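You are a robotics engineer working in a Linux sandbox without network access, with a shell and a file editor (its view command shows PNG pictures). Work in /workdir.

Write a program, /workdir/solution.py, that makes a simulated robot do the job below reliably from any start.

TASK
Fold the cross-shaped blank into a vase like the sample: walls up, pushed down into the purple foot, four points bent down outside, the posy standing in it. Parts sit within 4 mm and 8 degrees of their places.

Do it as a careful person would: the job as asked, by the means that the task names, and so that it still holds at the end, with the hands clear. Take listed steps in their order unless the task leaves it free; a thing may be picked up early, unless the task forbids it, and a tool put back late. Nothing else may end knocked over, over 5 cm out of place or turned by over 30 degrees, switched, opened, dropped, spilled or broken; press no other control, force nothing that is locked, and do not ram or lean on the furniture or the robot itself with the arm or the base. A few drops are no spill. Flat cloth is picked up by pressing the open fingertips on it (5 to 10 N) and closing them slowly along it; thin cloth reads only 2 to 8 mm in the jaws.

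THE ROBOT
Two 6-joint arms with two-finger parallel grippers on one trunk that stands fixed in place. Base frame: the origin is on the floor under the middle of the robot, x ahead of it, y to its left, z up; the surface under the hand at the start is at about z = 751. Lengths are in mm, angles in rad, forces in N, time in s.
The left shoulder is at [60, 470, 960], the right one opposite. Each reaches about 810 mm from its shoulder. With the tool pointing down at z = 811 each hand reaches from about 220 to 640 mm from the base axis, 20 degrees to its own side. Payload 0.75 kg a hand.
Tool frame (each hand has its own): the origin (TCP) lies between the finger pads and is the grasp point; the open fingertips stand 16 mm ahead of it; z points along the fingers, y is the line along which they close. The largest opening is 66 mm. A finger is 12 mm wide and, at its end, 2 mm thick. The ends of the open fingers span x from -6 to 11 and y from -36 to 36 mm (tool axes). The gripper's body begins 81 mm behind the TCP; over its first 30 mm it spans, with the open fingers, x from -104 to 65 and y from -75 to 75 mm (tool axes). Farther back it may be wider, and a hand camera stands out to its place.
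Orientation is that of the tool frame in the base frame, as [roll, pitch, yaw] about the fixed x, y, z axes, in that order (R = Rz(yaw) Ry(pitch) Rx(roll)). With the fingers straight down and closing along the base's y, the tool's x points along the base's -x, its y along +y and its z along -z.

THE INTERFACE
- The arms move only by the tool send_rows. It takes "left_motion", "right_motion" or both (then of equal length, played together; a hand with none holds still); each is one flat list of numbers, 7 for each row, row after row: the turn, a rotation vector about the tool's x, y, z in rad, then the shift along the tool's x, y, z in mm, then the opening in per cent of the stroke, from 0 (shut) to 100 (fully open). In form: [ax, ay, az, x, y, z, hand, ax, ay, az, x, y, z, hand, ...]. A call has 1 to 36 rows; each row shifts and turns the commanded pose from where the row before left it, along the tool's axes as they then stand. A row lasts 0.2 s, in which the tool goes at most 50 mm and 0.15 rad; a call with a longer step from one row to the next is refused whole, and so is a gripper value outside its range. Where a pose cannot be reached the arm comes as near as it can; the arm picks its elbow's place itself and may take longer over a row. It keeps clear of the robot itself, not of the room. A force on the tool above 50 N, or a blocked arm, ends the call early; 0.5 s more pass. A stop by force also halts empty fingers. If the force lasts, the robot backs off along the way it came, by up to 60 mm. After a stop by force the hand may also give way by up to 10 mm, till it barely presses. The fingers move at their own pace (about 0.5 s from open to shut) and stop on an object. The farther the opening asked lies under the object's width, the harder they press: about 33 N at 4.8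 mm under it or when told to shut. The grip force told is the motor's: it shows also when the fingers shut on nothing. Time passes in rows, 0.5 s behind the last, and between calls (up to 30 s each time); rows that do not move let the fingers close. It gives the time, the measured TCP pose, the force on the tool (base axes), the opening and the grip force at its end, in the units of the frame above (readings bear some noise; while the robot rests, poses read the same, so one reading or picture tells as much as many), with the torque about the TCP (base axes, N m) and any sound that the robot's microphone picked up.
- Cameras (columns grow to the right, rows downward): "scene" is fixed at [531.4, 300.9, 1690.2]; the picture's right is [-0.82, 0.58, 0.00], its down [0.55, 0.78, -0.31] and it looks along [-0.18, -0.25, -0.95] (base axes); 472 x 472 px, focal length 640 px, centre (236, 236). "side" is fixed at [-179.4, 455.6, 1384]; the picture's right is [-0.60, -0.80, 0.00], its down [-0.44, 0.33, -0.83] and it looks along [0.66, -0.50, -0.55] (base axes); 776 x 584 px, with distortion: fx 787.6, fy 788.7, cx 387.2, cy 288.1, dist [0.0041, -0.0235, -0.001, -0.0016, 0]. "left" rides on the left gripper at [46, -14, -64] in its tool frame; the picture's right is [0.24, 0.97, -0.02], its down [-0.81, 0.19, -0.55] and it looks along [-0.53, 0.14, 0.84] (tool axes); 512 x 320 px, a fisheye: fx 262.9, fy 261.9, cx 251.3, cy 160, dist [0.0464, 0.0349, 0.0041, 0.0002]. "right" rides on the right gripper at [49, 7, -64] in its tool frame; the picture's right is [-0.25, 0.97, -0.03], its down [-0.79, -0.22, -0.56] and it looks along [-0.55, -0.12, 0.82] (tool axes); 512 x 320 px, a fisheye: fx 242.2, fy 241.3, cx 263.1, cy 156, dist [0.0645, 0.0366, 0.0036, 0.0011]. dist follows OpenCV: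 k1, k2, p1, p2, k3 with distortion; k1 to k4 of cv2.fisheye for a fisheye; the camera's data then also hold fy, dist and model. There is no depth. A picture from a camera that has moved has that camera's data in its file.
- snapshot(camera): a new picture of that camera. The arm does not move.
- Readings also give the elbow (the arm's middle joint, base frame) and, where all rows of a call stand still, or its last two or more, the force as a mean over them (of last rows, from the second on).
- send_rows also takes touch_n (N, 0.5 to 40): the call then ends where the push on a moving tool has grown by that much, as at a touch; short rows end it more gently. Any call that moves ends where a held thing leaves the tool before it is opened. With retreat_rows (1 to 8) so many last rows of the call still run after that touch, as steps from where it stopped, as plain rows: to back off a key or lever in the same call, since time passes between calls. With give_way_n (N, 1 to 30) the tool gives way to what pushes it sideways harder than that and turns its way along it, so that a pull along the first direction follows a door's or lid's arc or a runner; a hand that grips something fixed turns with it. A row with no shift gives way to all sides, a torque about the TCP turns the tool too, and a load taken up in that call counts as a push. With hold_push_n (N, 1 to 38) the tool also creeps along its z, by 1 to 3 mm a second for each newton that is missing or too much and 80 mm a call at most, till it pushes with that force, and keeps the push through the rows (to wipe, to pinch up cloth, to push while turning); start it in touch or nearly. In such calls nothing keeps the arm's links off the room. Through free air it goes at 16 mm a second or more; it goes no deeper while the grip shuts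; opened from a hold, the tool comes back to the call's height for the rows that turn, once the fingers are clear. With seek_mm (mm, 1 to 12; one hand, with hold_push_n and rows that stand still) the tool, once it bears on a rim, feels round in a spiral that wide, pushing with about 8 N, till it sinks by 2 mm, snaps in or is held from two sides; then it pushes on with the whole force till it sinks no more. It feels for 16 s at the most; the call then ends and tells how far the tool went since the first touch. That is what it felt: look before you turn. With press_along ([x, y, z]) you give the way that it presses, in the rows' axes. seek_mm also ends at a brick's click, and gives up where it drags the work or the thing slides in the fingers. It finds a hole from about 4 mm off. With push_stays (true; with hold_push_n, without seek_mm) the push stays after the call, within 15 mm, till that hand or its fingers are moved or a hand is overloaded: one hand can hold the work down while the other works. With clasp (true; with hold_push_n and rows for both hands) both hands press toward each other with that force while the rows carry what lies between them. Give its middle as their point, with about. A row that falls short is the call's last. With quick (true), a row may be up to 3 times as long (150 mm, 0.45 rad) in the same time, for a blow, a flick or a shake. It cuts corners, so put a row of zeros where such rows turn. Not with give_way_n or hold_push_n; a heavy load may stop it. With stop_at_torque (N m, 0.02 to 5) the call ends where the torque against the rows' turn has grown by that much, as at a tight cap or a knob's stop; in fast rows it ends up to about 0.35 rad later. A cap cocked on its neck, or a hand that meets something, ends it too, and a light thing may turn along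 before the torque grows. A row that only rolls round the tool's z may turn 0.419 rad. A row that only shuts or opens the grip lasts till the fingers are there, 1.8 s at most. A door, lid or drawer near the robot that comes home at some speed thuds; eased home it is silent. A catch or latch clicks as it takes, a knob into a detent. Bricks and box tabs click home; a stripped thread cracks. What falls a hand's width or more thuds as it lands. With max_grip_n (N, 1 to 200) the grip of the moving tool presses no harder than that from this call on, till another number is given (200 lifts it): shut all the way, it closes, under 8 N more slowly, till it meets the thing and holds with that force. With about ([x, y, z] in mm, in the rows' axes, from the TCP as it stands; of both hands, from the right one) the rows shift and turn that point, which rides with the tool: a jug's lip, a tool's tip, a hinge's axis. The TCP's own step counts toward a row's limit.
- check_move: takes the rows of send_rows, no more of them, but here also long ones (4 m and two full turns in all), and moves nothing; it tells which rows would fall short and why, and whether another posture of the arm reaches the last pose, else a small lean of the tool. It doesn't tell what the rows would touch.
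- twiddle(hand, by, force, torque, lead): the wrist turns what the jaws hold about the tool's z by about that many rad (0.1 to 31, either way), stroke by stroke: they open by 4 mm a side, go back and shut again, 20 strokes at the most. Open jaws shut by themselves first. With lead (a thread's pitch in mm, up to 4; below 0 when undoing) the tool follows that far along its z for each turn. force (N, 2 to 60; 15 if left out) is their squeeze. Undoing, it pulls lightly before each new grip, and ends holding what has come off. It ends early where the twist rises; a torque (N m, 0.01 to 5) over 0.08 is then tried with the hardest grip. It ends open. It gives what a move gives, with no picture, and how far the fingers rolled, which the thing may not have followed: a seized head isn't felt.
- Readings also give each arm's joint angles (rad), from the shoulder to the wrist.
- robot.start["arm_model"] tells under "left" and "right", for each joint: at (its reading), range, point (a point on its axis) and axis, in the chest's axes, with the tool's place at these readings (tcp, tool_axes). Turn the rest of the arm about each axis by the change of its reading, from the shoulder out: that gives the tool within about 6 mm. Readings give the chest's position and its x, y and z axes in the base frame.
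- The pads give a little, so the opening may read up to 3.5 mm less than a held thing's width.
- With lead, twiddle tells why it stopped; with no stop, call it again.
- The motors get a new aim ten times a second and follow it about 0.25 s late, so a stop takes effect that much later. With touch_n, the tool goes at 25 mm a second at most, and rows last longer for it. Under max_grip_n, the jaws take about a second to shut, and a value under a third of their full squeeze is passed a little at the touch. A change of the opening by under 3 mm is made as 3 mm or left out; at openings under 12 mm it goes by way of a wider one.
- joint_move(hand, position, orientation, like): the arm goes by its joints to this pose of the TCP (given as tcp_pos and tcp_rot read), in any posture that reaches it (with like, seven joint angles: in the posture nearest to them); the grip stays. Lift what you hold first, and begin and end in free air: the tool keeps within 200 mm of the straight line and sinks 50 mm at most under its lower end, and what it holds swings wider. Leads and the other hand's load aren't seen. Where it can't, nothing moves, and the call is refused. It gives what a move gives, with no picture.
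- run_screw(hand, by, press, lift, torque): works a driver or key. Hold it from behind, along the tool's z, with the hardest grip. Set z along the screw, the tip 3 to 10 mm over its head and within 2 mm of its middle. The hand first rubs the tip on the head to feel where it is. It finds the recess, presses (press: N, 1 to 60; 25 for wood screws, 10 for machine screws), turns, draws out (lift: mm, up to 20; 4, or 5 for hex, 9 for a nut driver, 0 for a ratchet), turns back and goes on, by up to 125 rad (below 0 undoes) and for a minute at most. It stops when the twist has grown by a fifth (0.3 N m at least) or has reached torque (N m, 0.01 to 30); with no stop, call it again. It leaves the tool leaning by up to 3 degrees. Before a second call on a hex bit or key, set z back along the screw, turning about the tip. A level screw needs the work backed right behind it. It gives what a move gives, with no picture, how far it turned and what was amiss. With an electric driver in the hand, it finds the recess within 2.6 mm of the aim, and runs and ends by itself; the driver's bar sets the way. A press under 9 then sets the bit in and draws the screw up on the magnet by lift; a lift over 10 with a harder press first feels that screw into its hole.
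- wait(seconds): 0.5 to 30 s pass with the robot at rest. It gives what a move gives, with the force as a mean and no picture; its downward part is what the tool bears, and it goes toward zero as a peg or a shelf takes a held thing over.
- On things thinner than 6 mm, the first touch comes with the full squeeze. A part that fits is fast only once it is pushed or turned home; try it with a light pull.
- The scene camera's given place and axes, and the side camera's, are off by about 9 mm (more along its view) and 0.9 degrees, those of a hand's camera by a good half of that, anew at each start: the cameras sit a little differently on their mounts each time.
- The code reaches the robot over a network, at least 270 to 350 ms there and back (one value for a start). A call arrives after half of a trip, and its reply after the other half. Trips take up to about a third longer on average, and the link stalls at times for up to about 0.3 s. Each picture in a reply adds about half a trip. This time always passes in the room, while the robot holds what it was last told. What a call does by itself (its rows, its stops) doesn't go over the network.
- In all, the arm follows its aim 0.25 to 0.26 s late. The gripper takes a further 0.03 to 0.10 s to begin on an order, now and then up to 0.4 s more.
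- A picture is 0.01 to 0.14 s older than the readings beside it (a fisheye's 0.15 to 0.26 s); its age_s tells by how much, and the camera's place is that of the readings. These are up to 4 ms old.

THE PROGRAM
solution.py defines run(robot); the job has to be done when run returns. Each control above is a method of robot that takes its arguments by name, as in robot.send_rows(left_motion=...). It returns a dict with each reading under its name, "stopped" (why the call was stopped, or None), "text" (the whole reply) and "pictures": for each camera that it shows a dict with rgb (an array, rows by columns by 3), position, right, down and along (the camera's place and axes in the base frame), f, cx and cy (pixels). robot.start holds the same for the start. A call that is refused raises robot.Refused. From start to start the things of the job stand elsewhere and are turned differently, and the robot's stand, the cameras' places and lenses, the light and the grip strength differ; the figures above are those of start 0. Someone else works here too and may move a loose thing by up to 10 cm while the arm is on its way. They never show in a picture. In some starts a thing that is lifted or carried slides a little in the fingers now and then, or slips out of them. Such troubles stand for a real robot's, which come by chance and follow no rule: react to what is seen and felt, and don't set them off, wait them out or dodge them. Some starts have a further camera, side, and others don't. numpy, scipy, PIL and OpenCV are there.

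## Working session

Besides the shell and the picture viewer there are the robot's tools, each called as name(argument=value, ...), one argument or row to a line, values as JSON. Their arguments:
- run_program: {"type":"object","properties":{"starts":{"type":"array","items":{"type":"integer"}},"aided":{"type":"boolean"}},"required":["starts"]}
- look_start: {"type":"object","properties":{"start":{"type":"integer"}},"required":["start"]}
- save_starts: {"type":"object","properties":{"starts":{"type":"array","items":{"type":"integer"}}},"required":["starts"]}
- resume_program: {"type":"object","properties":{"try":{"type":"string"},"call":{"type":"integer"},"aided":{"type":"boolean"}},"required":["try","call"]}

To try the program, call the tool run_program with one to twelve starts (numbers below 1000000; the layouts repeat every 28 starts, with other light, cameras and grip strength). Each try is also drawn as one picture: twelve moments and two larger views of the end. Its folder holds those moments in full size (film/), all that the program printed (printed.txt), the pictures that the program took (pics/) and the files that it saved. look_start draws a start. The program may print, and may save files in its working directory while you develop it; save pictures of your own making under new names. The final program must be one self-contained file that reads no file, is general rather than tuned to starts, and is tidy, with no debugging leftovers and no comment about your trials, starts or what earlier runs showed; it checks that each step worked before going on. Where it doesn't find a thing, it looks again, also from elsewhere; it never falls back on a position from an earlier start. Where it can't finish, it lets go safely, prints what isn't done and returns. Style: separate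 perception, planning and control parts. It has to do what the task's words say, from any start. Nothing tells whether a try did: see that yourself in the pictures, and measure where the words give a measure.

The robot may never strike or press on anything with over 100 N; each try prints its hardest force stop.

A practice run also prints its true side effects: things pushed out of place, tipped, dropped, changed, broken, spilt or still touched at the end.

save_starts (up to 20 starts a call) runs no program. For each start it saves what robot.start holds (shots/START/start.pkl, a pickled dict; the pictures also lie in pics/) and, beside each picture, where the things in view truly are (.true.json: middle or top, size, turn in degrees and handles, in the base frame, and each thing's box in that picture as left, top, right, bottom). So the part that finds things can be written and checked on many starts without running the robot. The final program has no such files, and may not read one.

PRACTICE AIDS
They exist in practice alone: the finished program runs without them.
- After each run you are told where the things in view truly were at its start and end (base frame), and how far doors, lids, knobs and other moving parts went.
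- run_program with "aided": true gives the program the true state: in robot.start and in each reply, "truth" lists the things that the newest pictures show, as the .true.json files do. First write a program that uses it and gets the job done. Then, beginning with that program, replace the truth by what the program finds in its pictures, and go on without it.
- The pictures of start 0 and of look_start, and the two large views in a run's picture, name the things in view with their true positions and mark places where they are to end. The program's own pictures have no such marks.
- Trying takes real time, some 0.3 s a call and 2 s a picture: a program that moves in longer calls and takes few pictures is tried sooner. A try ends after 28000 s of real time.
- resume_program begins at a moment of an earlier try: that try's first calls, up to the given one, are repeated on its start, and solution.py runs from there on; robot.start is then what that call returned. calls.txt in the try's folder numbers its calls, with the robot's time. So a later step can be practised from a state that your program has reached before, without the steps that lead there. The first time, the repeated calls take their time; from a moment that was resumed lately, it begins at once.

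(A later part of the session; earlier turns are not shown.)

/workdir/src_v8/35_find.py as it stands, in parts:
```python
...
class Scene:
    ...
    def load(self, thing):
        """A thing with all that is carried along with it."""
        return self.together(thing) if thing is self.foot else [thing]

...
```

```bash
cd /workdir && bash nq.sh 055_start896003 214 300 | grep -v "foot \|shut"; grep -h sunk runs/0{44,46,49,54,55}_*/notes.txt | sed 's/.*sunk//;s/ //g' | tr '\n' ' '; echo; python - <<'EOF'
import pickle,numpy as np
for run,a,b in (('910004',215,240),('896003',222,252)):
    d=pickle.load(open(f'runs/055_start{run}/log.pkl','rb'));print(run)
    for i in range(a,b):
        n,k,r=d[i]
        if n!='send_rows': continue
        T={t['name']:t for t in r.get('truth') or []};c=T.get('blossom vase blank',{})
        print(i,np.round(r['right_tcp_pos']).astype(int),round(r['right_ft_force'][2]),r['right_finger_gap'],c.get('centre'),[round(T[n]['now']) for n in sorted(T) if n.endswith('point')])
EOF
sed -n '/^class Thing/,/def world/p' src/30_shapes.py | grep -A7 "def restore\|def put"; grep -A4 "def bend(" src/30_shapes.py
```

```text
[216] #17 0.91 blank [421,-91,779] y-92 t5.5 ERR [1,-6,-0] y-0 T5 B[59,67,59,63,0,0,0,0]
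[222] AT right Press [47,37,63,0,80,-131]
[243] sunk [-0,0,1]
[250] rides False
[260] #19 0.78 blank [420,-89,755] y-93 t5.0 ERR [2,-5,-0] y-1 T6 B[82,90,94,88,35,13,21,4]
[265] AT right Press [47,37,67,0,76,-130]
[280] sunk [1,2,1]
[287] rides False
[295] #21 0.83 blank [415,-87,753] y-93 t2.9 ERR [1,-5,-0] y-1 T2 B[84,88,92,89,35,13,21,4]
[300] AT right Bend [47,37,67,0,75,-129]
[-0.9,3.3,-1.5] [-1.5,2.3,0.6] [-8.0,-8.5,0.1] [-0.6,-0.7,1.2] [-7.0,-8.3,-0.3] [-1.7,-2.7,0.3] [-1.2,-2.7,1.3] [-4.2,-7.9,-0.2] [-4.3,6.8,-0.4] [-3.7,-3.4,0.8] [-1.4,-1.4,-1.0] [-4.7,-5.3,0.3] [-5.1,-7.6,-0.2] [-1.4,-0.1,0.6] [-1.5,-3.1,0.5] [-5.9,3.1,-2.3] [-0.6,0.3,1.9] [-1.6,-5.4,1.3] [-2.6,-4.0,0.4] [-4.9,6.0,0.3] [-3.3,3.7,-1.4] [-6.4,-8.2,0.2] [-5.7,-7.3,-0.1] [-0.4,0.2,1.2] [1.6,2.3,1.8] [-5.9,-8.2,-0.1] [0.1,0.8,22.8] [-2.4,1.4,1.2] [0.3,-1.8,1.3] [1.1,1.4,1.3] [-3.1,3.4,-1.4] [-3.8,7.2,-0.7] [-6.7,-9.1,-0.1] [-0.1,-0.2,2.4] 
910004
216 [431 -80 817] 3 0.0 [437.0, -95.0, 794.0] [0, 0, 0, 0]
217 [431 -79 814] 3 0.0 [437.0, -95.0, 794.0] [0, 0, 0, 0]
218 [432 -80 811] 2 0.0 [437.0, -95.0, 794.0] [0, 0, 0, 0]
219 [432 -80 809] 3 0.0 [437.0, -95.0, 793.0] [0, 0, 0, 0]
220 [432 -80 807] 5 0.0 [437.0, -95.0, 790.0] [0, 0, 0, 0]
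221 [432 -80 807] 7 0.0 [437.0, -94.0, 790.0] [0, 0, 0, -1]
222 [432 -80 807] 6 0.0 [437.0, -94.0, 790.0] [0, 0, 0, -2]
223 [432 -80 806] 12 0.0 [437.0, -94.0, 790.0] [0, 0, 0, -2]
224 [432 -80 806] 12 0.0 [437.0, -94.0, 790.0] [0, 0, 0, -2]
225 [432 -80 806] 14 0.0 [437.0, -94.0, 790.0] [0, 0, -1, -2]
226 [432 -79 806] 17 0.0 [437.0, -94.0, 790.0] [0, 0, -1, -2]
227 [432 -79 806] 21 0.0 [437.0, -94.0, 790.0] [0, 0, -1, -2]
228 [432 -79 806] 23 0.0 [437.0, -93.0, 789.0] [0, 0, -1, -3]
229 [432 -79 806] 22 0.0 [437.0, -93.0, 789.0] [0, 0, -1, -3]
230 [432 -79 806] 25 0.0 [437.0, -93.0, 789.0] [0, 0, -1, -3]
231 [432 -79 806] 30 0.0 [437.0, -93.0, 789.0] [0, 0, -1, -3]
232 [432 -79 805] 32 0.0 [437.0, -93.0, 789.0] [0, 0, -6, -3]
233 [428 -82 787] 2 0.0 [428.0, -91.0, 764.0] [-1, -39, -25, -29]
234 [429 -82 787] 1 3.1 [430.0, -91.0, 765.0] [-1, -39, -27, -28]
235 [429 -82 787] 1 0.0 [430.0, -91.0, 764.0] [-1, -39, -24, -29]
236 [431 -80 816] -5 0.0 [430.0, -90.0, 764.0] [-1, -39, -23, -26]
238 [432 -81 842] -5 0.0 [430.0, -90.0, 764.0] [-1, -39, -23, -26]
896003
223 [415 -81 800] 2 0.0 [420.0, -85.0, 780.0] [0, 0, 0, 0]
224 [415 -79 799] 2 0.0 [420.0, -85.0, 780.0] [0, 0, 0, 0]
225 [416 -77 799] 2 0.0 [420.0, -85.0, 780.0] [0, 0, 0, 0]
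226 [415 -79 795] 5 0.0 [420.0, -86.0, 779.0] [-1, 0, 0, 0]
227 [415 -78 795] 3 0.0 [420.0, -85.0, 778.0] [-1, 0, 0, 0]
228 [415 -78 794] 4 0.0 [420.0, -85.0, 778.0] [-1, 0, 0, 0]
229 [416 -78 792] 9 0.0 [420.0, -85.0, 776.0] [-10, -6, -2, -3]
230 [415 -78 792] 9 0.0 [420.0, -85.0, 776.0] [-12, -9, -6, -6]
231 [416 -78 792] 10 0.0 [420.0, -85.0, 776.0] [-11, -9, -6, -6]
232 [416 -78 792] 14 0.0 [420.0, -85.0, 776.0] [-12, -10, -7, -8]
233 [416 -78 791] 17 0.0 [420.0, -85.0, 775.0] [-14, -14, -9, -11]
234 [415 -78 791] 20 0.0 [420.0, -84.0, 775.0] [-17, -23, -14, -16]
235 [415 -77 790] 19 0.0 [420.0, -84.0, 774.0] [-18, -32, -35, -17]
236 [413 -82 778] 7 0.0 [417.0, -89.0, 763.0] [-68, -33, -13, -2]
237 [412 -83 774] 20 0.0 [417.0, -90.0, 758.0] [-65, -38, -13, -3]
238 [413 -82 773] 21 0.0 [417.0, -89.0, 758.0] [-66, -39, -13, -3]
239 [414 -80 772] 23 0.0 [418.0, -88.0, 757.0] [-66, -39, -13, -3]
240 [414 -80 772] 26 0.0 [418.0, -87.0, 756.0] [-66, -39, -13, -3]
241 [414 -80 772] 26 0.0 [419.0, -87.0, 756.0] [-66, -39, -13, -3]
242 [415 -79 771] 29 0.0 [419.0, -87.0, 756.0] [-66, -41, -13, -3]
243 [415 -79 771] 31 0.0 [419.0, -86.0, 756.0] [-66, -41, -13, -3]
244 [416 -78 777] -6 0.0 [420.0, -86.0, 761.0] [-64, -33, -13, -4]
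245 [415 -78 778] -6 3.6 [420.0, -84.0, 760.0] [-59, -27, -13, -4]
246 [415 -79 779] -5 0.0 [419.0, -84.0, 756.0] [-38, -21, -13, -4]
247 [414 -80 802] -6 0.0 [418.0, -84.0, 756.0] [-35, -21, -13, -4]
249 [414 -79 828] -5 0.0 [418.0, -84.0, 756.0] [-35, -21, -13, -4]
251 [414 -79 910] -6 0.0 [418.0, -84.0, 756.0] [-35, -21, -13, -4]
    def bend(self, hinges, angle):
        """Take an angle as the best guess for some hinges (0 to 3 walls, 4 to 7 points)."""
        self.bends.value[hinges] = self.bends.prior[hinges] = angle

    @classmethod
```

```bash
cd /workdir; ls; wc -l src/*.py; cat src/35_find.py
```

```text
b1.py
b2.py
build.py
caltest.py
cb.py
cs.py
dev
ed.py
fb.py
final_a.py
final_b.py
final_c.py
fitb.py
fs.py
geo.py
jumps.py
k1.py
k2.py
last.py
lib.py
m1.py
m2.py
mkres.py
nn.sh
notes.sh
nq.sh
par.sh
pics
pk.py
ps.py
runs
s2.py
s3.py
s4.py
s5.py
s6.py
s7.py
s8.py
s9.py
shots
sim.py
solution.py
src
src_old
src_v1
src_v2
src_v3
src_v3b
src_v4
src_v5
src_v6
src_v7
src_v8
st.py
st2.py
start0
t.py
t10.py
t11.py
t12.py
t13.py
t14.py
t15.py
t16.py
t17.py
t18.py
t19.py
t2.py
t20.py
t21.py
t22.py
t23.py
t24.py
t25.py
t26.py
t27.py
t28.py
t29.py
t3.py
t30.py
t31.py
t32.py
t4.py
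t5.py
t6.py
t7.py
t8.py
t9.py
tools.py
tr.py
v
v1.py
v2.py
w1.py
   165 src/00_head.py
   115 src/10_arm.py
   262 src/20_vision.py
   306 src/30_shapes.py
   312 src/35_find.py
   224 src/40_control.py
   220 src/50_plan.py
   381 src/55_motions.py
   202 src/60_skills.py
   208 src/70_job.py
  2395 total
# ======================================================================================
# Perception: finding the things
# ======================================================================================

TABLE_HEIGHT = 751.0


def spot_board(view):
    """The board's rough pose from one view, or None."""
    cell, height = 5.0, TABLE_HEIGHT + Board.THICKNESS
    xs, ys, steps = np.arange(120, 820, cell), np.arange(-640, 640, cell), np.arange(-69, 70) * cell
    area = grid(xs, ys, [height]).reshape(len(xs), len(ys), 3)
    plan = sample((view.maps["board"] - view.maps["table"]) * view.clear, view.project(area), 0)
    matches = []
    for yaw in np.arange(-90, 90, 2.5) * DEG:
        beyond = -Board((np.zeros(3), rot_z(yaw))).margin(grid(steps, steps, [0])).reshape(len(steps), -1)
        inside, around = (beyond < 0) & (beyond > -35), (beyond > 0) & (beyond < 25)
        scores = cv2.filter2D(plan, -1, inside / inside.sum() - around / around.sum())
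        matches.append((scores.max(), area.reshape(-1, 3)[scores.argmax()], rot_z(yaw)))
    score, *pose = max(matches, key=lambda match: match[0])
    return Board(pose) if score > 0.6 else None


def probes(thing, views):
    """For each view and each of a thing's colours: the view, its evidence, and the points of that colour."""
    return [(view, view.evidence(colour), points) for colour, points in thing.spots() for view in views]


def likeness(probed, positions, rot):
    """How well the views show a thing's colours if it is turned by `rot` and put at each position."""
    return np.mean([sample(evidence, view.project(positions[:, None] + points @ rot.T), 0).mean(1)
                    for view, evidence, points in probed], axis=0)


def likely_poses(thing, views, floor, stances, sweep, count=1):
    """The best few distinct poses of a thing on one of the `floor` points, turned within `sweep`."""
    whole, found = probes(thing, views), []
    core = [(view, evidence, points[:1]) for view, evidence, points in whole[:len(views)]]
    for (stance, height), yaw in itertools.product(stances, np.arange(-sweep / 2, sweep / 2, 7.5 * DEG)):
        rot, positions = rot_z(yaw) @ stance, floor + height * UP
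        positions = positions[np.argsort(-likeness(core, positions, rot))[:thing.SHORTLIST]]
        scores = likeness(whole, positions, rot)
        found += [(scores[i], positions[i], rot) for i in np.argsort(-scores)[:30]]
    poses = []
    for _, position, rot in sorted(found, key=lambda entry: -entry[0]):
        if all(length(position - p) > 25 or rot[:, 2] @ r[:, 2] < 0.8 for p, r in poses):
            poses.append((position, rot))
        if len(poses) == count:
            break
    return poses


def card_rides_along(before, after):
    """Whether the card's pattern stands still between two views from a hand that has moved."""
    region = np.maximum(before.maps["lilac"], before.maps["purple"]) * cv2.erode(before.clear, np.ones((15, 15)))

    def pattern(view):
        light = np.log(view.rgb.mean(2) + 12)
        return unit((region * (cv2.GaussianBlur(light, (0, 0), 3) - cv2.GaussianBlur(light, (0, 0), 6))).ravel())

    return pattern(before) @ pattern(after) > 0.55


class Fitting:
    """The result of fitting a thing's outline to views, within some spread of a guessed pose."""

    GROUNDED = (30, 30, 0.15, 15 * DEG, 0.15 * DEG, 0.15 * DEG)
    CENTRED = (0.25, 0.25, 5, 0.5 * DEG, 1 * DEG, 1 * DEG)

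    def __init__(self, thing, views, guess, hinges=(), spread=None):
        self.thing = thing
        before = [unknown.value.copy() for unknown in thing.unknowns]
        thing.put(guess)
        thing.where.spread[:] = spread or thing.SPREAD
        free = thing.unknowns + [view.play for view in views]
        for unknown in free:
            unknown.value[:] = unknown.prior
        pairs = [(view, thing) for view in views]
        if len(hinges):
            fit(pairs, [thing.where], (10, 5))
            for hinge in hinges:
                self.scan(views, hinge)
        outlines = fit(pairs, free)
        self.values = [unknown.value.copy() for unknown in thing.unknowns]
        self.support = support(outlines)
        position, rot = self.pose = thing.pose()
        self.score = self.support * likeness(probes(thing, views), position[None], rot)[0]
        thing.restore(before)

    def scan(self, views, hinge):
        """Set a hinge to the angle at which the card best covers its colour; in doubt, near the expected one.

        Loose paper of that colour may lie behind the points, so for them it counts less than the background.
        """
        def cover(angle):
            card.bend(hinge, angle)
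            return sum(signs[card.silhouette(view)].sum() for view, signs in zip(views, evidence))

        most, weight = (100, 1.0) if hinge < 4 else (130, 0.5)
        card, evidence = self.thing, [np.minimum(view.evidence("card"), weight) for view in views]
        angles, expected = np.arange(0, most, 4) * DEG, card.bends.value[hinge]
        card.bend(hinge, max(angles, key=lambda angle: cover(angle) - 35 * abs(angle - expected)))


class Scene:
    """What is known of the things on the table."""

    def __init__(self, board, card):
        self.board, self.card, self.stand = board, card, card.position
        self.foot, self.posy, self.sample = Foot(), Posy(), Sample()
        self.loose = (self.foot, self.card, self.posy)
        # Things that must be measured again, each with those of its hinges that may have moved.
        self.doubtful = {}

    @classmethod
    def begun_from(cls, view):
        """The board and the flat blank on its stand as one view shows them, or None."""
        board, card = spot_board(view), Card()
        if not board:
            return None
        tops = board.world(grid(np.arange(-90, 91, 6), np.arange(-276, 277, 6), [Board.STAND_HEIGHT]))
        fitting = Fitting(card, [view], *likely_poses(card, [view], tops, card.stances(), QUARTER))
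        card.put(fitting.pose)
        return cls(board, card) if fitting.support > 0.5 else None

    def floor(self, points):
        """Points dropped onto the board or the table."""
        heights = self.board.position[2] - Board.THICKNESS * (self.board.margin(points) < -12)
        return np.concatenate([points[..., :2], heights[..., None]], -1)

    def follow_board(self, views):
        """Measure the board anew in views from the room: it can slide, with the stand and the sample on it."""
        board, before = self.board, self.board.pose()
        board.put(before)
        board.where.spread[:] = Fitting.GROUNDED
        outlines = fit([(view, board) for view in views if view.gap is None], [board.where])
        if support(outlines) < 0.5 or pose_distance(before, board.pose()) < 2.5:
            board.put(before)
        change = compose(board.pose(), invert(before))
        self.stand = place(change, self.stand)
        self.sample.put(compose(change, self.sample.pose()))

    @staticmethod
    def unmoved(thing, views):
        """Whether views show a thing where it is thought to be, or too little of that place to tell."""
        spans = [np.clip(6 * view.lens.focal[0] // length(view.pose()[0] - thing.position), 4, 14) for view in views]
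        outlines = [Outline(view, thing, span) for view, span in zip(views, spans)]
        return sum(o.matches(0.8 * o.span) - 0.6 * len(o.expected) for o in outlines) > -8

    def fitting(self, thing, views, guess, hinges):
        """A fitting from a guess; a foot or sample that is well on the board stands flat on it."""
        position, rot = guess
        on_board = self.board.margin(position) > 20 and position[2] < self.board.position[2] + 7
        if on_board and thing in (self.foot, self.sample):
            return Fitting(thing, views, (self.floor(position), rot_z(bearing(rot[:, 0]))), spread=Fitting.GROUNDED)
        return Fitting(thing, views, guess, hinges)

    def track(self, thing, views, hinges):
        """Fittings of a thing that is about where it is thought to be; deep in the foot, the blank is centred."""
        position, rot = thing.pose()
        if thing is self.card and self.deep_in_foot(thing):
            centred = self.foot.world(self.height_in_foot(thing) * UP), rot_z(self.square_to_foot(thing))
            return [Fitting(thing, views, centred, hinges, Fitting.CENTRED)]
        nearby = position + grid(np.arange(-20, 21, 5), np.arange(-20, 21, 5), [0])
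        guesses = [(position, rot)] + likely_poses(thing, views, nearby, [(rot, 0)], thing.PERIOD)
        return [self.fitting(thing, views, guess, hinges) for guess in guesses]

    def search(self, thing, views, hinges):
        """Fittings of a thing that may rest anywhere on the board or, if it is loose, round it."""
        floor = self.floor(self.board.world(grid(np.arange(-200, 321, 8), np.arange(-440, 441, 8), [0])))
        free = self.board.margin(floor) > 0 if thing is self.sample else length(floor - self.sample.position) > 65
        floor = floor[free]
        if thing is self.card:
            for top in (self.stand, self.foot.position + 25 * UP):
                floor[length((floor - top)[:, :2]) < 35, 2] = top[2]
        guesses = likely_poses(thing, views, floor, thing.stances(), 2 * np.pi, 3)
        return [self.fitting(thing, views, guess, hinges) for guess in guesses]

    def locate(self, thing, views, anywhere=True):
        """Bring a thing's pose up to date, with what stands in it; tells whether the views show it."""
        hinges = self.doubtful.get(thing, ())
        fittings = self.track(thing, views, hinges) if thing.position.any() else []
        if anywhere and not any(fitting.support > 0.6 for fitting in fittings):
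            fittings += self.search(thing, views, hinges)
        if thing is not self.sample:
            fittings = [fitting for fitting in fittings if apart(fitting.pose[0], self.sample.position) > 50]
        best = max(fittings, key=lambda fitting: fitting.score, default=None)
        if not best or best.support < 0.45 or best.score <= 0:
            return False
        self.move(thing, best.pose)
        thing.restore(best.values)
        return True

    def load(self, thing):
        """A thing with all that is carried along with it."""
        return self.together(thing) if thing is self.foot else [thing]

    def move(self, thing, pose):
        """Take a pose as the best guess for a thing; its load goes along."""
        change = compose(pose, invert(thing.pose()))
        for part in self.load(thing):
            part.put(compose(change, part.pose()))

    def height_in_foot(self, thing):
        return thing.position[2] - self.foot.position[2]

    def in_foot(self, thing):
        x, y, z = unplace(self.foot.pose(), thing.position)
        return bool(thing.position.any()) and np.hypot(x, y) < 15 and z < Foot.HEIGHT + 8

    def deep_in_foot(self, thing):
        return self.in_foot(thing) and self.height_in_foot(thing) < Foot.SEAT + 9

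    def square_to_foot(self, thing):
        """The yaw nearest to a thing's own at which it is square to the foot."""
        return thing.yaw + wrap(self.foot.yaw - thing.yaw, QUARTER)

    def together(self, thing):
        """The things that form one piece with a thing, the foot first."""
        piece = [other for other in self.loose if self.in_foot(other)]
        return piece if thing in piece else [thing]

    def doubt(self, thing, hinges=()):
        self.doubtful[thing] = sorted({*self.doubtful.get(thing, ()), *hinges})


# ======================================================================================
# Perception: calibration
# ======================================================================================

def seat_camera(camera, views):
    """Find how a hand's camera sits on its mount from views of the open fingers; tells whether they fit."""
    backdrop = np.sqrt(np.mean([view.maps["bright"] for view in views], axis=0))
    camera.error.value[:] = 0
    eye, rot = camera.mount()
    samples = FINGERS.rim(views[0], 3)
    samples = samples[samples[:, 0, 2] > -20]
    at, inward = samples[:, 0], inward_as_seen(samples, eye)
    for step, margin in ((2.0, 1.5), (0.8, 0.7)):
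        shifts = np.arange(-10, 11) * step
        tries = camera.error.value[:3] + grid(shifts, shifts, shifts)
        inner, outer = (views[0].lens.pixels((at + offset * inward - eye) @ rot - tries[:, None])
                        for offset in (margin, -margin))
        contrasts = sample(backdrop, outer, 0) - sample(backdrop, inner, 0)
        best = contrasts.sum(1).argmax()
        camera.error.value[:3] = tries[best]
    fit([(view, FINGERS) for view in views], [camera.error])
    for view in views:
        FINGERS.mask(view)
    return np.mean(contrasts[best] > 0.2) > 0.6


def aim_roughly(view, scene, reach):
    """Turn a view by up to `reach` until the board and the blank lie where it shows them."""
    spots = scene.board.world(grid(np.arange(-130, 131, 20), np.arange(-320, 321, 20), [0]))
    on_board = scene.board.margin(spots) > 0
    contrast = view.maps["board"] - view.maps["table"]
    signs = [(spots[on_board], contrast * (1 - view.coloured)), (spots[~on_board], -contrast),
             (scene.card.world(scene.card.spots()[0][1]), 3 * view.evidence("card"))]
    best = np.zeros(3)
    for step, count in ((reach / 7, 7), (reach / 18, 2)):
        tilts = np.arange(-count, count + 1) * step
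        tries = best + grid(tilts, tilts, np.array([-2.5, 0, 2.5]) * step)
        turns = np.array([turn(vector) for vector in tries])
        scores = sum(sample(image * view.clear, view.lens.pixels(unplace(view.pose(), points) @ turns), 0).sum(1)
                     for points, image in signs)
        best = tries[scores.argmax()]
    view.play.value[3:] += best


class Calibration:
    """Fits the errors of cameras and joint readings together with the things' poses."""

    def __init__(self, scene):
        self.scene, self.views, self.outlines = scene, [], []
        self.things = [scene.board, scene.card]

    def count(self, camera):
        return sum(view.camera is camera for view in self.views)

    def pairs(self, views):
        return [(view, shape) for view in views for shape in self.things + [FINGERS] * (view.gap is not None)]

    def unknowns(self, views):
        return [thing.where for thing in self.things] + list(dict.fromkeys(u for v in views for u in v.unknowns))

    def add(self, views):
        for view in views:
            self.add_view(view)
            self.scene.stand = self.scene.card.position

    def add_view(self, view):
        """Take in a view, unless the board and the blank cannot be made out in it."""
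        free = self.unknowns(self.views + [view])
        before = [unknown.value.copy() for unknown in free]
        first = self.count(view.camera) == 0
        aim_roughly(view, self.scene, (3 if view.gap is None else 10 if first else 6) * DEG)
        outlines = fit(self.pairs([view]), free, (12, 6, 3), self.outlines)
        if support(outlines[:2]) > 0.4:
            self.views.append(view)
            self.outlines += outlines
        else:
            for unknown, value in zip(free, before):
                unknown.value[:] = value

    def refine(self, things):
        """Fit all views anew, with further things in them."""
        self.things += things
        self.outlines = fit(self.pairs(self.views), self.unknowns(self.views), (4, 3))
        self.scene.stand = self.scene.card.position
```

```bash
cd /workdir; cat src/70_job.py; cat lib.py
```

```text
# ======================================================================================
# The job: each stage has a check on what was measured, and an action toward it
# ======================================================================================

def flat_walls(scene):
    return list(np.flatnonzero(scene.card.walls < WALL_CREASED))


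def upright_points(scene):
    return list(np.flatnonzero(scene.card.points < POINT_BENT))


def posy_may_stay(scene):
    """A posy that lies may wait until it is in the way or is wanted."""
    return not scene.posy.lies or upright_points(scene) and not in_sweep(scene, scene.posy)


def has_room(scene):
    if scene.in_foot(scene.posy):
        return True
    if flat_walls(scene) and not (in_sweep(scene, scene.foot) or in_sweep(scene, scene.posy)):
        return True
    if not scene.deep_in_foot(scene.card):
        return layout_gains(scene)[2].max() <= 0
    if upright_points(scene):
        return all(plan_bend(scene, [wall]) for wall in upright_points(scene))
    return scene.posy.lies or bool(plan_planting(scene))


def is_on_stand(scene):
    return apart(scene.card.position, scene.stand) < 35 and scene.card.lean < 5 * DEG


def is_set(scene):
    card = scene.card
    square = card.lean < 15 * DEG and abs(card.yaw - scene.square_to_foot(card)) < 10 * DEG
    centred = scene.in_foot(card) and apart(card.position, scene.foot.position) < 7
    return scene.deep_in_foot(card) or square and centred


def is_seated(scene):
    card = scene.card
    slack = 5 if card.points.max() > POINT_BENT else 3
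    return is_set(scene) and scene.height_in_foot(card) < Foot.SEAT + slack and card.lean < 5 * DEG


def is_planted(scene):
    posy = scene.posy
    return (scene.in_foot(posy) and scene.height_in_foot(posy) < Foot.SEAT + 4
            and apart(posy.world(150 * UP), scene.foot.position) < 12)


def right_posy(worker):
    worker.carry(plan_righting(worker.scene), worker.scene.posy)


def make_room(worker):
    """Move the foot to where it stands firm and within reach, or the posy clear of the work.

    A creased blank that lies about on the board goes back to its stand first, if that is free.
    """
    scene = worker.scene
    astray = not (flat_walls(scene) or is_on_stand(scene) or scene.in_foot(scene.card))
    if astray and apart(scene.posy.position, scene.stand) > 120 and (plan := plan_return_to_stand(scene, range(4))):
        worker.carry(plan, scene.card)
    else:
        worker.carry(*plan_room(scene))


def raise_wall(worker):
    """Crease one wall so far that it stays up when it is let go."""
    scene, card = worker.scene, worker.scene.card
    plan = is_on_stand(scene) and plan_fold(scene, flat_walls(scene))
    if not plan:
        return worker.carry(plan_return_to_stand(scene, flat_walls(scene)), card)
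    arm, fold = worker.approach(plan, card)
    arm.follow(fold.reach()[1:], 50, learn=True)
    arm.grip(0, 200)
    held = worker.see_held(arm, card, compose(card.frames()[fold.wall], fold.hold))
    scene.doubt(card, [fold.wall])
    if not held or fold.refit(arm.pose(), card) < 10:
        arm.follow(fold.crease()[:1], 30)
        card.put((scene.stand, rot_z(card.yaw)))
        arm.grip(fold.reach()[-1][1])
        raise Setback("the wall is not well in the fingers")
    arm.follow(fold.crease(), 80)
    card.bend(fold.wall, 60 * DEG)
    worker.rig.call("wait", seconds=8)
    arm.follow(fold.ease(), 100, learn=True)
    card.put(fold.result)
    arm.grip(fold.leave()[0][1])
    arm.follow(fold.leave()[1:])


def set_in_foot(worker):
    """Set the creased blank into the foot; if it lies awkwardly, on the stand first."""
    scene = worker.scene
    if plan := plan_setting(scene):
        worker.carry(plan, scene.card, into=scene.foot)
    else:
        worker.carry(plan_return_to_stand(scene, range(4)), scene.card)


def push_down(worker):
    """Press the base into the foot, whose rim brings the walls upright."""
    scene, card = worker.scene, worker.scene.card
    arm, press = worker.approach(plan_press(scene), card)
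    scene.doubt(card, range(8))
    arm.move(press.near, tolerance=1.5)
    arm.sink(press.bottom, 28)
    if arm.pose()[0][2] < press.bottom[0][2] + 12:
        card.put((scene.foot.position + Foot.SEAT * UP, rot_z(card.yaw)))
        card.bend(range(4), 88 * DEG)
    shake_off(arm, press)
    arm.follow([(press.above, 0)])


def shake_off(arm, press):
    """The points may cling to the hand: work the fingers close above the board until the vase stays behind."""
    def view_at(pose):
        arm.follow([(pose, 0)], 40)
        return arm.look()

    for opening in (14, 18, 22, 26):
        arm.follow([(press.eased, 0)], 30)
        arm.grip(opening)
        arm.grip(0)
        if not card_rides_along(*map(view_at, press.rising)):
            return
    arm.follow([(press.eased, 0)], 30)
    raise Setback("the vase clings to the hand")


def bend_point(worker):
    """Bend one of the least tried points down outside and hold it flat until its crease has set."""
    scene, card, tries = worker.scene, worker.scene.card, worker.tries_at_point
    walls = [wall for wall in upright_points(scene) if tries[wall] == tries[upright_points(scene)].min()]
    arm, bend = worker.approach(plan_bend(scene, walls), card)
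    tries[bend.wall] += 1
    scene.doubt(card, [4 + bend.wall, 4 + (bend.wall + 2) % 4])
    arm.move(bend.enter[-1][0], tolerance=1.0)
    arm.follow(bend.spread, 5)
    if arm.gap < FULL_GAP - 6:
        arm.follow((bend.enter + bend.spread[:-1])[::-1], 15)
        raise Setback("the point did not yield")
    arm.follow(bend.wrap, 15)
    arm.grip(0, 200)
    if arm.gap < 0.7:
        raise Setback("the fingers missed the point")
    worker.rig.call("wait", seconds=18)
    card.bend(4 + bend.wall, 107 * DEG)
    arm.grip(bend.leave[0][1])
    arm.follow(bend.leave[1:], 25)


def plant_posy(worker):
    scene = worker.scene
    worker.carry(plan_planting(scene), scene.posy, into=scene.foot)


Stage = namedtuple("Stage", "result done action tries")
PREPARATIONS = (Stage("posy upright", posy_may_stay, right_posy, 6), Stage("room to work", has_room, make_room, 9))
STAGES = (Stage("walls up", lambda scene: not flat_walls(scene), raise_wall, 14),
          Stage("blank set in the foot", is_set, set_in_foot, 6),
          Stage("blank pushed down", is_seated, push_down, 7),
          Stage("four points bent down", lambda scene: not upright_points(scene), bend_point, 10),
          Stage("posy standing in the vase", is_planted, plant_posy, 5))


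def next_stage(scene, tried):
    """The first stage that is not done and still has tries; none that needs a blank in the foot without it."""
    for stage in PREPARATIONS + STAGES:
        if not stage.done(scene):
            if tried.count(stage) < stage.tries:
                return stage
            if stage in STAGES and not is_set(scene):
                break
    return None


def work(worker):
    """Measure, act toward the next stage, and recover from setbacks, until nothing is left to try."""
    tried, setbacks_in_a_row = [], 0
    while setbacks_in_a_row < 5:
        try:
            if not worker.calibrated:
                worker.survey()
            worker.refresh()
            while stage := next_stage(worker.scene, tried):
                tried.append(stage)
                setbacks_in_a_row = 0
                stage.action(worker)
                worker.refresh()
            return
        except Setback as setback:
            print(f"Setback: {setback}.")
            setbacks_in_a_row += 1
            with contextlib.suppress(Setback):
                worker.withdraw()


def run(robot):
    worker = Worker(robot)
    work(worker)
    with contextlib.suppress(Setback):
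        worker.park()
    missing = [stage.result for stage in STAGES if not (worker.calibrated and stage.done(worker.scene))]
    print("Not done: " + "; ".join(missing) + "." if missing else "The vase is finished.")
import glob,pickle,sys,time,json
for f in sorted(glob.glob('/workdir/src/*.py')): exec(compile(open(f).read(),f,'exec'))
from PIL import Image
np.set_printoptions(precision=2,suppress=True,linewidth=200)
def draw(view,outlines=(),k=2,pts=None,box=None,gamma=1):
    im=cv2.resize((255*(view.rgb/255)**gamma).astype(np.uint8),None,fx=k,fy=k,interpolation=cv2.INTER_CUBIC)
    cs,_=cv2.findContours(cv2.resize((view.clear<.5).astype(np.uint8),None,fx=k,fy=k),cv2.RETR_LIST,cv2.CHAIN_APPROX_NONE);cv2.drawContours(im,cs,-1,(0,90,200),1)
    def dot(u,c): cv2.circle(im,(int((u[0]+.5)*k),int((u[1]+.5)*k)),1,c,-1)
    for o in outlines:
        if o.view is not view: continue
        for u in o.shape.pixels(view,o.expected): dot(u,(255,0,0))
        for u,m in zip(o.pixels,o.misfit()): dot(u,(0,255,0) if abs(m)<1.2 else (255,200,0))
    if pts is not None:
        for u in np.clip(view.project(pts),-999,2000): dot(u,(0,255,255))
    if box: im=im[int(box[1]*k):int(box[3]*k),int(box[0]*k):int(box[2]*k)]
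    return im
def tile(ims,out,cols=3):
    h=max(i.shape[0] for i in ims);w=max(i.shape[1] for i in ims)
    S=np.zeros((h*((len(ims)+cols-1)//cols),w*min(cols,len(ims)),3),np.uint8)
    for k,i in enumerate(ims): S[k//cols*h:k//cols*h+i.shape[0],k%cols*w:k%cols*w+i.shape[1]]=i
    Image.fromarray(S).save(out)
import re
def load(run):
    run=sorted(glob.glob(f'/workdir/runs/{run}*'))[0];return pickle.load(open(run+'/log.pkl','rb')),run
def views_of(run,which=None,cal=None):
    """calibrated hand views of a run: {call: view}, each with .truth"""
    d,path=load(run);txt=open((load(cal)[1] if cal else path)+'/notes.txt').read();C=eval(re.findall(r'CAL (.*)',txt)[-1])
    cams={};st=(load(cal)[0] if cal else d)[0][2];T={};V={};last=d[0][2]
    for s in SIDES:
        cams[s]=HandCamera(s,compose(invert(read_pose(st,s)),told_pose(st['pictures'][s])))
        cams[s].joint_error.value[:],cams[s].error.value[:]=C[s]
    for s in ('scene','side'):
        cams[s]=FixedCamera(s)
        if s in C: cams[s].error.value[:]=C[s]
    for i,(n,k,r) in enumerate(d):
        T={**T,**{t['name']:t for t in (r.get('truth') or [])}}
        if 'left_joint angles' in r: last=r
        if n=='snapshot' and (which is None or i in which):
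            s=k['camera'];p=r['pictures'][s]
            if s in SIDES:
                v=View(cams[s],p,np.delete(last[s+'_joint angles'],2)*JOINT_SIGNS[s],last[s+'_finger_gap']);FINGERS.mask(v)
            else: v=View(cams[s],p)
            v.truth=T;v.raw=p['rgb'];V[i]=v
    return V
def around(v,im,c,half,k):
    u=(v.project(np.array(c,float))*k).astype(int);h=int(half*k)
    u=np.clip(u,0,im.shape[1::-1]);return np.ascontiguousarray(np.pad(im,((h,h),(h,h),(0,0)))[u[1]:u[1]+2*h,u[0]:u[0]+2*h])
def why(motions,H,top=6,name=lambda m:''):
    import collections;R=[]
    for m in motions:
        for side in SIDES:
            poses,gaps=zip(*in_between(m.steps(),35))
            for first in both_postures(side,poses[0]):
                path=[first]
                for p in poses: path.append(joint_angles(side,p,path[-1]))
                Q=np.array(path[1:]);room=np.minimum(Q-JOINT_MIN,JOINT_MAX-Q);room[:,4]=np.minimum(room[:,4],Q[:,4]*np.sign(first[4])-.2)
                i,j=np.unravel_index(room.argmin(),room.shape);R.append([room.min(),side,m,Q,gaps,f'j{j+1}={Q[i,j]/DEG:.0f}@{i}/{len(Q)}'])
    R.sort(key=lambda r:-r[0]);print(sum(r[0]>0 for r in R),'reachable')
    for r in R[:top]:
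        c=Space(r[1],H).clearances(list(r[3]),r[4]);print(f'{r[0]:.2f}',r[1],r[5],f'obs{c.argmin()}={c.min():.0f}',name(r[2]))
def scene_at(run,call):
    d,p=load(run);F=[f for f in pickle.load(open(p+'/fits.pkl','rb')) if max(f[2])>call][0][0]
    S=Scene(Board(),Card());S.stand=F['stand']
    for t in (S.board,S.card,S.foot,S.posy,S.sample): t.restore(F[t.NAME])
    return S
def fits_of(run,pick):
    """yield (n, scene, thing, views, truth) for the logged locate calls that pick(fit) selects"""
    d,p=load(run);F=[(n,f) for n,f in enumerate(pickle.load(open(p+'/fits.pkl','rb'))) if pick(f)]
    C=eval(re.findall(r'CAL (.*)',open(p+'/notes.txt').read())[-1]);R=[{k:v for k,v in x[2].items() if k!='pictures'} for x in d];del d
    V=views_of(run,{c for _,f in F for c in f[2]})
    for n,f in F:
        S=Scene(Board(),Card());S.stand=f[0]['stand']
        for t in (S.board,S.card,S.foot,S.posy,S.sample): t.restore(f[0][t.NAME])
        for c in f[2]:
            if V[c].gap is None:
                r=[x for x in R[:c] if 'left_joint angles' in x][-1]
                for s in SIDES:
                    q=np.delete(r[s+'_joint angles'],2)*JOINT_SIGNS[s]+C[s][0]
                    V[c].hide(place(tool_pose(s,q),hand_points(r[s+'_finger_gap'])),13);V[c].hide(link_points(s,q),27)
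        yield n,S,{t.NAME:t for t in (S.card,S.foot,S.posy,S.sample)}[f[1]],[V[c] for c in f[2]],V[max(f[2])].truth
def true_bends(card,T):
    k=round((card.yaw-T['blossom vase blank']['yaw']*DEG)/QUARTER);W=np.roll(['right','back','left','front'],-k)
    return np.array([s*T.get(f'blossom vase blank {w} {p}',{'now':999})['now'] for p,s in (('wall',1),('point',-1)) for w in W])
```

```bash
cd /workdir; cat src/60_skills.py; sed -n 1,140p src/30_shapes.py
```

```text
# ======================================================================================
# Skills: looking, reaching and carrying
# ======================================================================================

class Worker:
    """Joins perception, planning and control."""

    def __init__(self, robot):
        self.rig = Rig(robot)
        self.scene, self.calibrated = None, False
        self.last_alarm, self.tries_at_point = ORIGIN, np.zeros(4, int)
        self.chance = np.random.default_rng(0)

    def hindrances(self):
        return obstacles(self.scene) if self.scene else [TRUNK, ALL_THINGS]

    def swing_to(self, arm, posture):
        if np.abs(posture - arm.joints()).max() > 0.03:
            arm.swing(*Space(arm.side, self.hindrances(), arm.opening).route(arm.joints(), posture))

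    def park(self, but=None):
        for arm in self.rig.arms.values():
            if arm is not but:
                self.swing_to(arm, rest_posture(arm.side))

    def travel(self, arm, posture, opening):
        """Bring one arm to a posture in free air, with the other out of the way."""
        self.park(but=arm)
        arm.opening = min(arm.opening, opening)
        self.swing_to(arm, posture)
        if abs(opening - arm.gap) > 3:
            arm.grip(opening)

    def view_from(self, arm, posture):
        self.travel(arm, posture, FULL_GAP)
        return arm.look()

    def tour(self, arm, target, distances, count):
        """Views of about a point from several very different postures, other ones each time."""
        target = target + self.chance.uniform(-15, 15, 3)
        for posture in most_varied(viewpoints(arm, self.hindrances(), target, distances), count):
            yield self.view_from(arm, posture)

    def half_of_board(self, arm):
        """The middle of the board's half on an arm's side."""
        return min(self.scene.board.world([[0, 100, 30], [0, -100, 30]]),
                   key=lambda point: length(point - SHOULDER[arm.side]))

    def first_views(self):
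        """Views in which to seek the board: from the room, and then from high up by the hands."""
        yield from self.rig.overviews()
        for arm in self.rig.arms.values():
            yield from self.tour(arm, np.array([400, SHOULDER[arm.side][1] / 4, TABLE_HEIGHT]), (480,), 3)

    def survey(self):
        """Find all things, and calibrate the cameras and arms on them."""
        self.scene = None
        self.park()
        self.scene = next((scene for scene in map(Scene.begun_from, self.first_views()) if scene), None)
        if not self.scene:
            raise Setback("the board with the blank was not found")
        scene, calibration = self.scene, Calibration(self.scene)
        calibration.add(self.rig.overviews())
        for arm in self.rig.arms.values():
            views = list(self.tour(arm, self.half_of_board(arm), (350, 420), 3))
            if not views or not seat_camera(arm.camera, views):
                raise Setback(f"the {arm.side} camera does not show its fingers")
            calibration.add(views)
        for thing in (scene.sample, scene.foot, scene.posy):
            if not scene.locate(thing, calibration.views):
                raise Setback(f"the {thing.NAME} was not found")
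        calibration.refine([scene.foot, scene.posy])
        for arm in reversed(self.rig.arms.values()):
            calibration.add(self.tour(arm, self.half_of_board(arm), (200, 270), 4))
            if calibration.count(arm.camera) < 4:
                raise Setback(f"the {arm.side} arm could not be calibrated")
        calibration.refine([])
        self.calibrated = True

    def note_changes(self, views, *but):
        """Follow up any loose thing that views no longer show in its place."""
        for thing in self.scene.loose:
            if thing not in but and not self.scene.unmoved(thing, views):
                self.scene.doubt(thing)
                self.scene.locate(thing, views)

    def close_views(self, thing, count):
        """Views of a thing by the arm that is at work, or else by the other."""
        views = []
        for arm in sorted(self.rig.arms.values(), key=lambda arm: length(arm.pose()[0] - thing.position)):
            while len(views) < count:
                posture = best_viewpoint(arm, self.scene, thing, views)
                if posture is None:
                    break
                views.append(self.view_from(arm, posture))
        return views

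    def seek(self, thing):
        """Look for a thing all over the table."""
        self.park()
        views = self.rig.overviews()
        for arm in self.rig.arms.values():
            views += self.tour(arm, self.half_of_board(arm), (350, 420), 3)
        self.note_changes(views, thing)
        if not self.scene.locate(thing, views):
            raise Setback(f"the {thing.NAME} was not found")

    def inspect(self, thing):
        """Measure a thing, and what forms one piece with it, from close by."""
        scene, things, expected = self.scene, self.scene.together(thing), thing.position
        views = self.close_views(things[-1], 2) + self.rig.overviews()
        scene.follow_board(views)
        lost = [part for part in things if not scene.locate(part, views)]
        self.note_changes(views, *things)
        if lost:
            self.seek(lost[0])
        if length(thing.position - expected) < (10 if lost else 50):
            for part in things:
                scene.doubtful.pop(part, None)

    def refresh(self):
        """Make sure of where all things are."""
        for _ in range(8):
            if not self.scene.doubtful:
                return
            self.inspect(next(iter(self.scene.doubtful)))
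        raise Setback("the things could not be measured")

    def approach(self, plan, thing):
        """Go to the start of a motion on a thing, and make sure that the thing is still there."""
        if not plan:
            raise Setback(f"neither arm has a free way to the {thing.NAME}")
        arm, (pose, opening) = self.rig.arms[plan.side], plan.motion.steps()[0]
        self.travel(arm, plan.posture, opening)
        arm.settle(pose, 2)
        views = [arm.look(), *self.rig.overviews()]
        self.note_changes(views, *self.scene.together(thing))
        if not self.scene.unmoved(thing, views) and pose_distance(thing.pose(), self.last_alarm, 30) > 3:
            self.last_alarm = thing.pose()
            self.note_changes(views)
        if self.scene.doubtful:
            raise Setback("something was moved")
        self.scene.doubt(thing)
        return arm, plan.motion

    def carry(self, plan, thing, into=None):
        """Bring a thing along its planned path, whose end may lie in another thing; failing that, put it back."""
        def let_go(at):
            self.scene.move(thing, at)
            arm.grip(grasp.opening, 200)
            arm.follow([(backed(arm.pose(), grasp.approach), grasp.opening)], 50)

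        arm, carry = self.approach(plan, thing)
        grasp, way = carry.grasp, [(pose, 0) for pose, _ in carry.steps()[1:-2]]
        arm.move(way[0][0], 40)
        arm.grip(0, grasp.force, rows=7)
        if not grasp.gaps[0] <= arm.gap <= grasp.gaps[1]:
            raise Setback(f"the fingers missed the {thing.NAME}")
        try:
            arm.follow(way[1:], 70)
            self.set_down(arm, thing, carry, into)
        except Slip:
            raise
        except Setback:
            reached = np.argmin([pose_distance(arm.pose(), pose) for pose, _ in way])
            arm.follow(way[reached::-1], 50)
            let_go(carry.path[0])
            raise
        let_go(carry.path[-1])

    def see_held(self, arm, thing, hold):
        """Measure a thing that should be in the hand with the tool at `hold`; tells whether it is there."""
        scene, views = self.scene, [arm.look(), *self.rig.overviews()]
        scene.move(thing, compose(arm.pose(), invert(hold)))
        held = scene.locate(thing, views, anywhere=False) or scene.unmoved(thing, views)
        self.note_changes(views, *scene.load(thing))
        return held

    def set_down(self, arm, thing, carry, into):
        """Lower a held thing onto its goal, allowing for how it now sits in the hand."""
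        scene, (over, goal) = self.scene, carry.path[-2:]
        if not self.see_held(arm, thing, carry.grasp.pose):
            raise Setback(f"the {thing.NAME} is not seen in the hand")
        crowding = [other for other in scene.doubtful if other is not thing and apart(other.position, goal[0]) < 90]
        if into in scene.doubtful or crowding:
            raise Setback("something was moved")
        down, height = compose(goal, compose(invert(thing.pose()), arm.pose())), over[0][2] - goal[0][2]
        for above in (height, 8) if height > 30 else (height,):
            arm.move(shifted(down, above * UP), 30)
        arm.follow([(down, 0)], 30)

    def withdraw(self):
        """Let go, draw the hands back from whatever they touch, and park the arms."""
        for arm in self.rig.arms.values():
            if self.calibrated and arm.pose()[0][2] < self.scene.board.position[2] + 270:
                arm.grip(max(arm.opening, min(arm.gap + 14, FULL_GAP)), 200)
                arm.back_off(80)
        if self.calibrated:
            self.note_changes(self.rig.overviews())
        self.park()


# ======================================================================================
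# Perception: the shapes of the things
# ======================================================================================

class Solid:
    """A convex body, for the edges that bound it as seen from a point."""

    def __init__(self, *corners):
        self.corners = np.concatenate(corners)
        self.middle = self.corners.mean(0)
        hull = ConvexHull(self.corners)
        self.planes = hull.equations
        self.edges = np.array([[face, other, *np.delete(hull.simplices[face], k)]
                               for face, others in enumerate(hull.neighbors)
                               for k, other in enumerate(others) if face < other])

    def contour(self, eye):
        facing = self.planes @ np.append(eye, 1) > 0
        ends = self.edges[facing[self.edges[:, 0]] != facing[self.edges[:, 1]], 2:]
        return [(a, b, self.middle) for a, b in self.corners[ends]]


def inward_as_seen(samples, eye):
    """For edge samples, the inward direction that is square to the edge and the line of sight."""
    at, ahead, inward = np.moveaxis(samples, 1, 0)
    across = unit(np.cross(ahead - at, at - eye))
    return across * np.sign(((inward - at) * across).sum(1))[:, None]


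def spots_in(corners):
    """A few points well inside a convex part, its middle first."""
    middle = np.mean(corners, axis=0)
    return np.vstack([middle, middle + 0.7 * (corners[::len(corners) // 13 + 1] - middle)])


class Shape:
    """A thing at a position, with a yaw and a lean (a level rotation vector)."""

    NAME, COLOUR = "", ""
    STEP = 3.0
    SHORTLIST = 300
    MIDDLE, VIEW_DISTANCE = 30 * UP, 220.0
    PERIOD = 2 * np.pi
    SPREAD = (30, 30, 15, 15 * DEG, 2 * DEG, 2 * DEG)
    SOLIDS = ()

    def __init__(self, pose=ORIGIN):
        self.where = Unknown(np.zeros(6), self.SPREAD)
        self.unknowns = [self.where]
        self.put(pose)

    def put(self, pose):
        """Take a pose as the best guess."""
        axis = np.cross(UP, pose[1][:, 2])
        lean = unit(axis) * np.arctan2(length(axis), pose[1][2, 2])
        self.where.value[:] = self.where.prior[:] = [*pose[0], bearing((turn(-lean) @ pose[1])[:, 0]), *lean[:2]]

    def restore(self, values):
        for unknown, value in zip(self.unknowns, values):
            unknown.value[:] = unknown.prior[:] = value

    @property
    def position(self):
        return self.where.value[:3].copy()

    @property
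    def yaw(self):
        return self.where.value[3]

    @property
    def lean(self):
        return length(self.where.value[4:])

    def pose(self):
        return self.position, turn([*self.where.value[4:], 0]) @ rot_z(self.yaw)

    def world(self, points):
        return place(self.pose(), points)

    def pixels(self, view, points):
        return view.project(self.world(points))

    def depends_on(self, view):
        return view.unknowns + self.unknowns

    def rim(self, view):
        """Edge samples along the outline that a view should show."""
        eye = unplace(self.pose(), view.pose()[0])
        return edge_samples([edge for solid in self.SOLIDS for edge in solid.contour(eye)], self.STEP)

    def looks(self, view):
        """The picture in which edges are sought, and maps of inside, outside and unhidden."""
        own = view.maps[self.COLOUR]
        return view.chroma, own, (1 - own) * view.clear, (1 - view.coloured + own) * view.clear

    def hull(self):
        """Its outermost points, in its own axes."""
        return self.SOLIDS[0].corners

    def stances(self):
        """The ways in which it can rest on a level top: a rotation and its origin's height."""
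        return [(np.eye(3), 0.0)]


class Board(Shape):
    """The folding board; its origin is the middle of its top and its y runs along it."""

    NAME, STEP = "board", 10.0
    SPREAD = (30, 30, 15, 15 * DEG, 0.02 * DEG, 0.02 * DEG)
    HALF = np.array([100.0, 290.0])
    THICKNESS, STAND_HEIGHT, STAND_HALF = 8.0, 30.0, 25.0
    SOLIDS = (Solid(grid([-100.2, 100.2], [-290.7, 290.7], [-7.5, -1.5])),)

    def looks(self, view):
        return view.rgb, view.maps["dark"] * view.clear, view.maps["table"], (1 - view.coloured) * view.clear

    def margin(self, points):
        """How far points lie inside its edge."""
        return (self.HALF - np.abs(unplace(self.pose(), points)[..., :2])).min(-1)


class Foot(Shape):
    """The purple foot; its origin is the middle of its underside."""

    NAME, COLOUR, STEP, PERIOD = "foot", "purple", 2.5, QUARTER
    HEIGHT, RIM, SEAT = 37.0, 31.4, 4.0
    SOLIDS = (Solid(four_ways([[RIM, RIM, HEIGHT], [39, 0, 15], [30.5, 30.5, 0]])),)

    def spots(self):
        """Points of each colour, in its own axes."""
        return [("purple", spots_in(self.SOLIDS[0].corners))]


class Posy(Shape):
    """The posy; its origin is the middle of its underside and its y is across the flat leaf."""

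    NAME, COLOUR = "posy", "green"
    MIDDLE, VIEW_DISTANCE = 85 * UP, 235.0
    SPREAD = (30, 30, 2.5, 15 * DEG, 2 * DEG, 2 * DEG)
    RADIUS, HEIGHT = 23.1, 172.0
```

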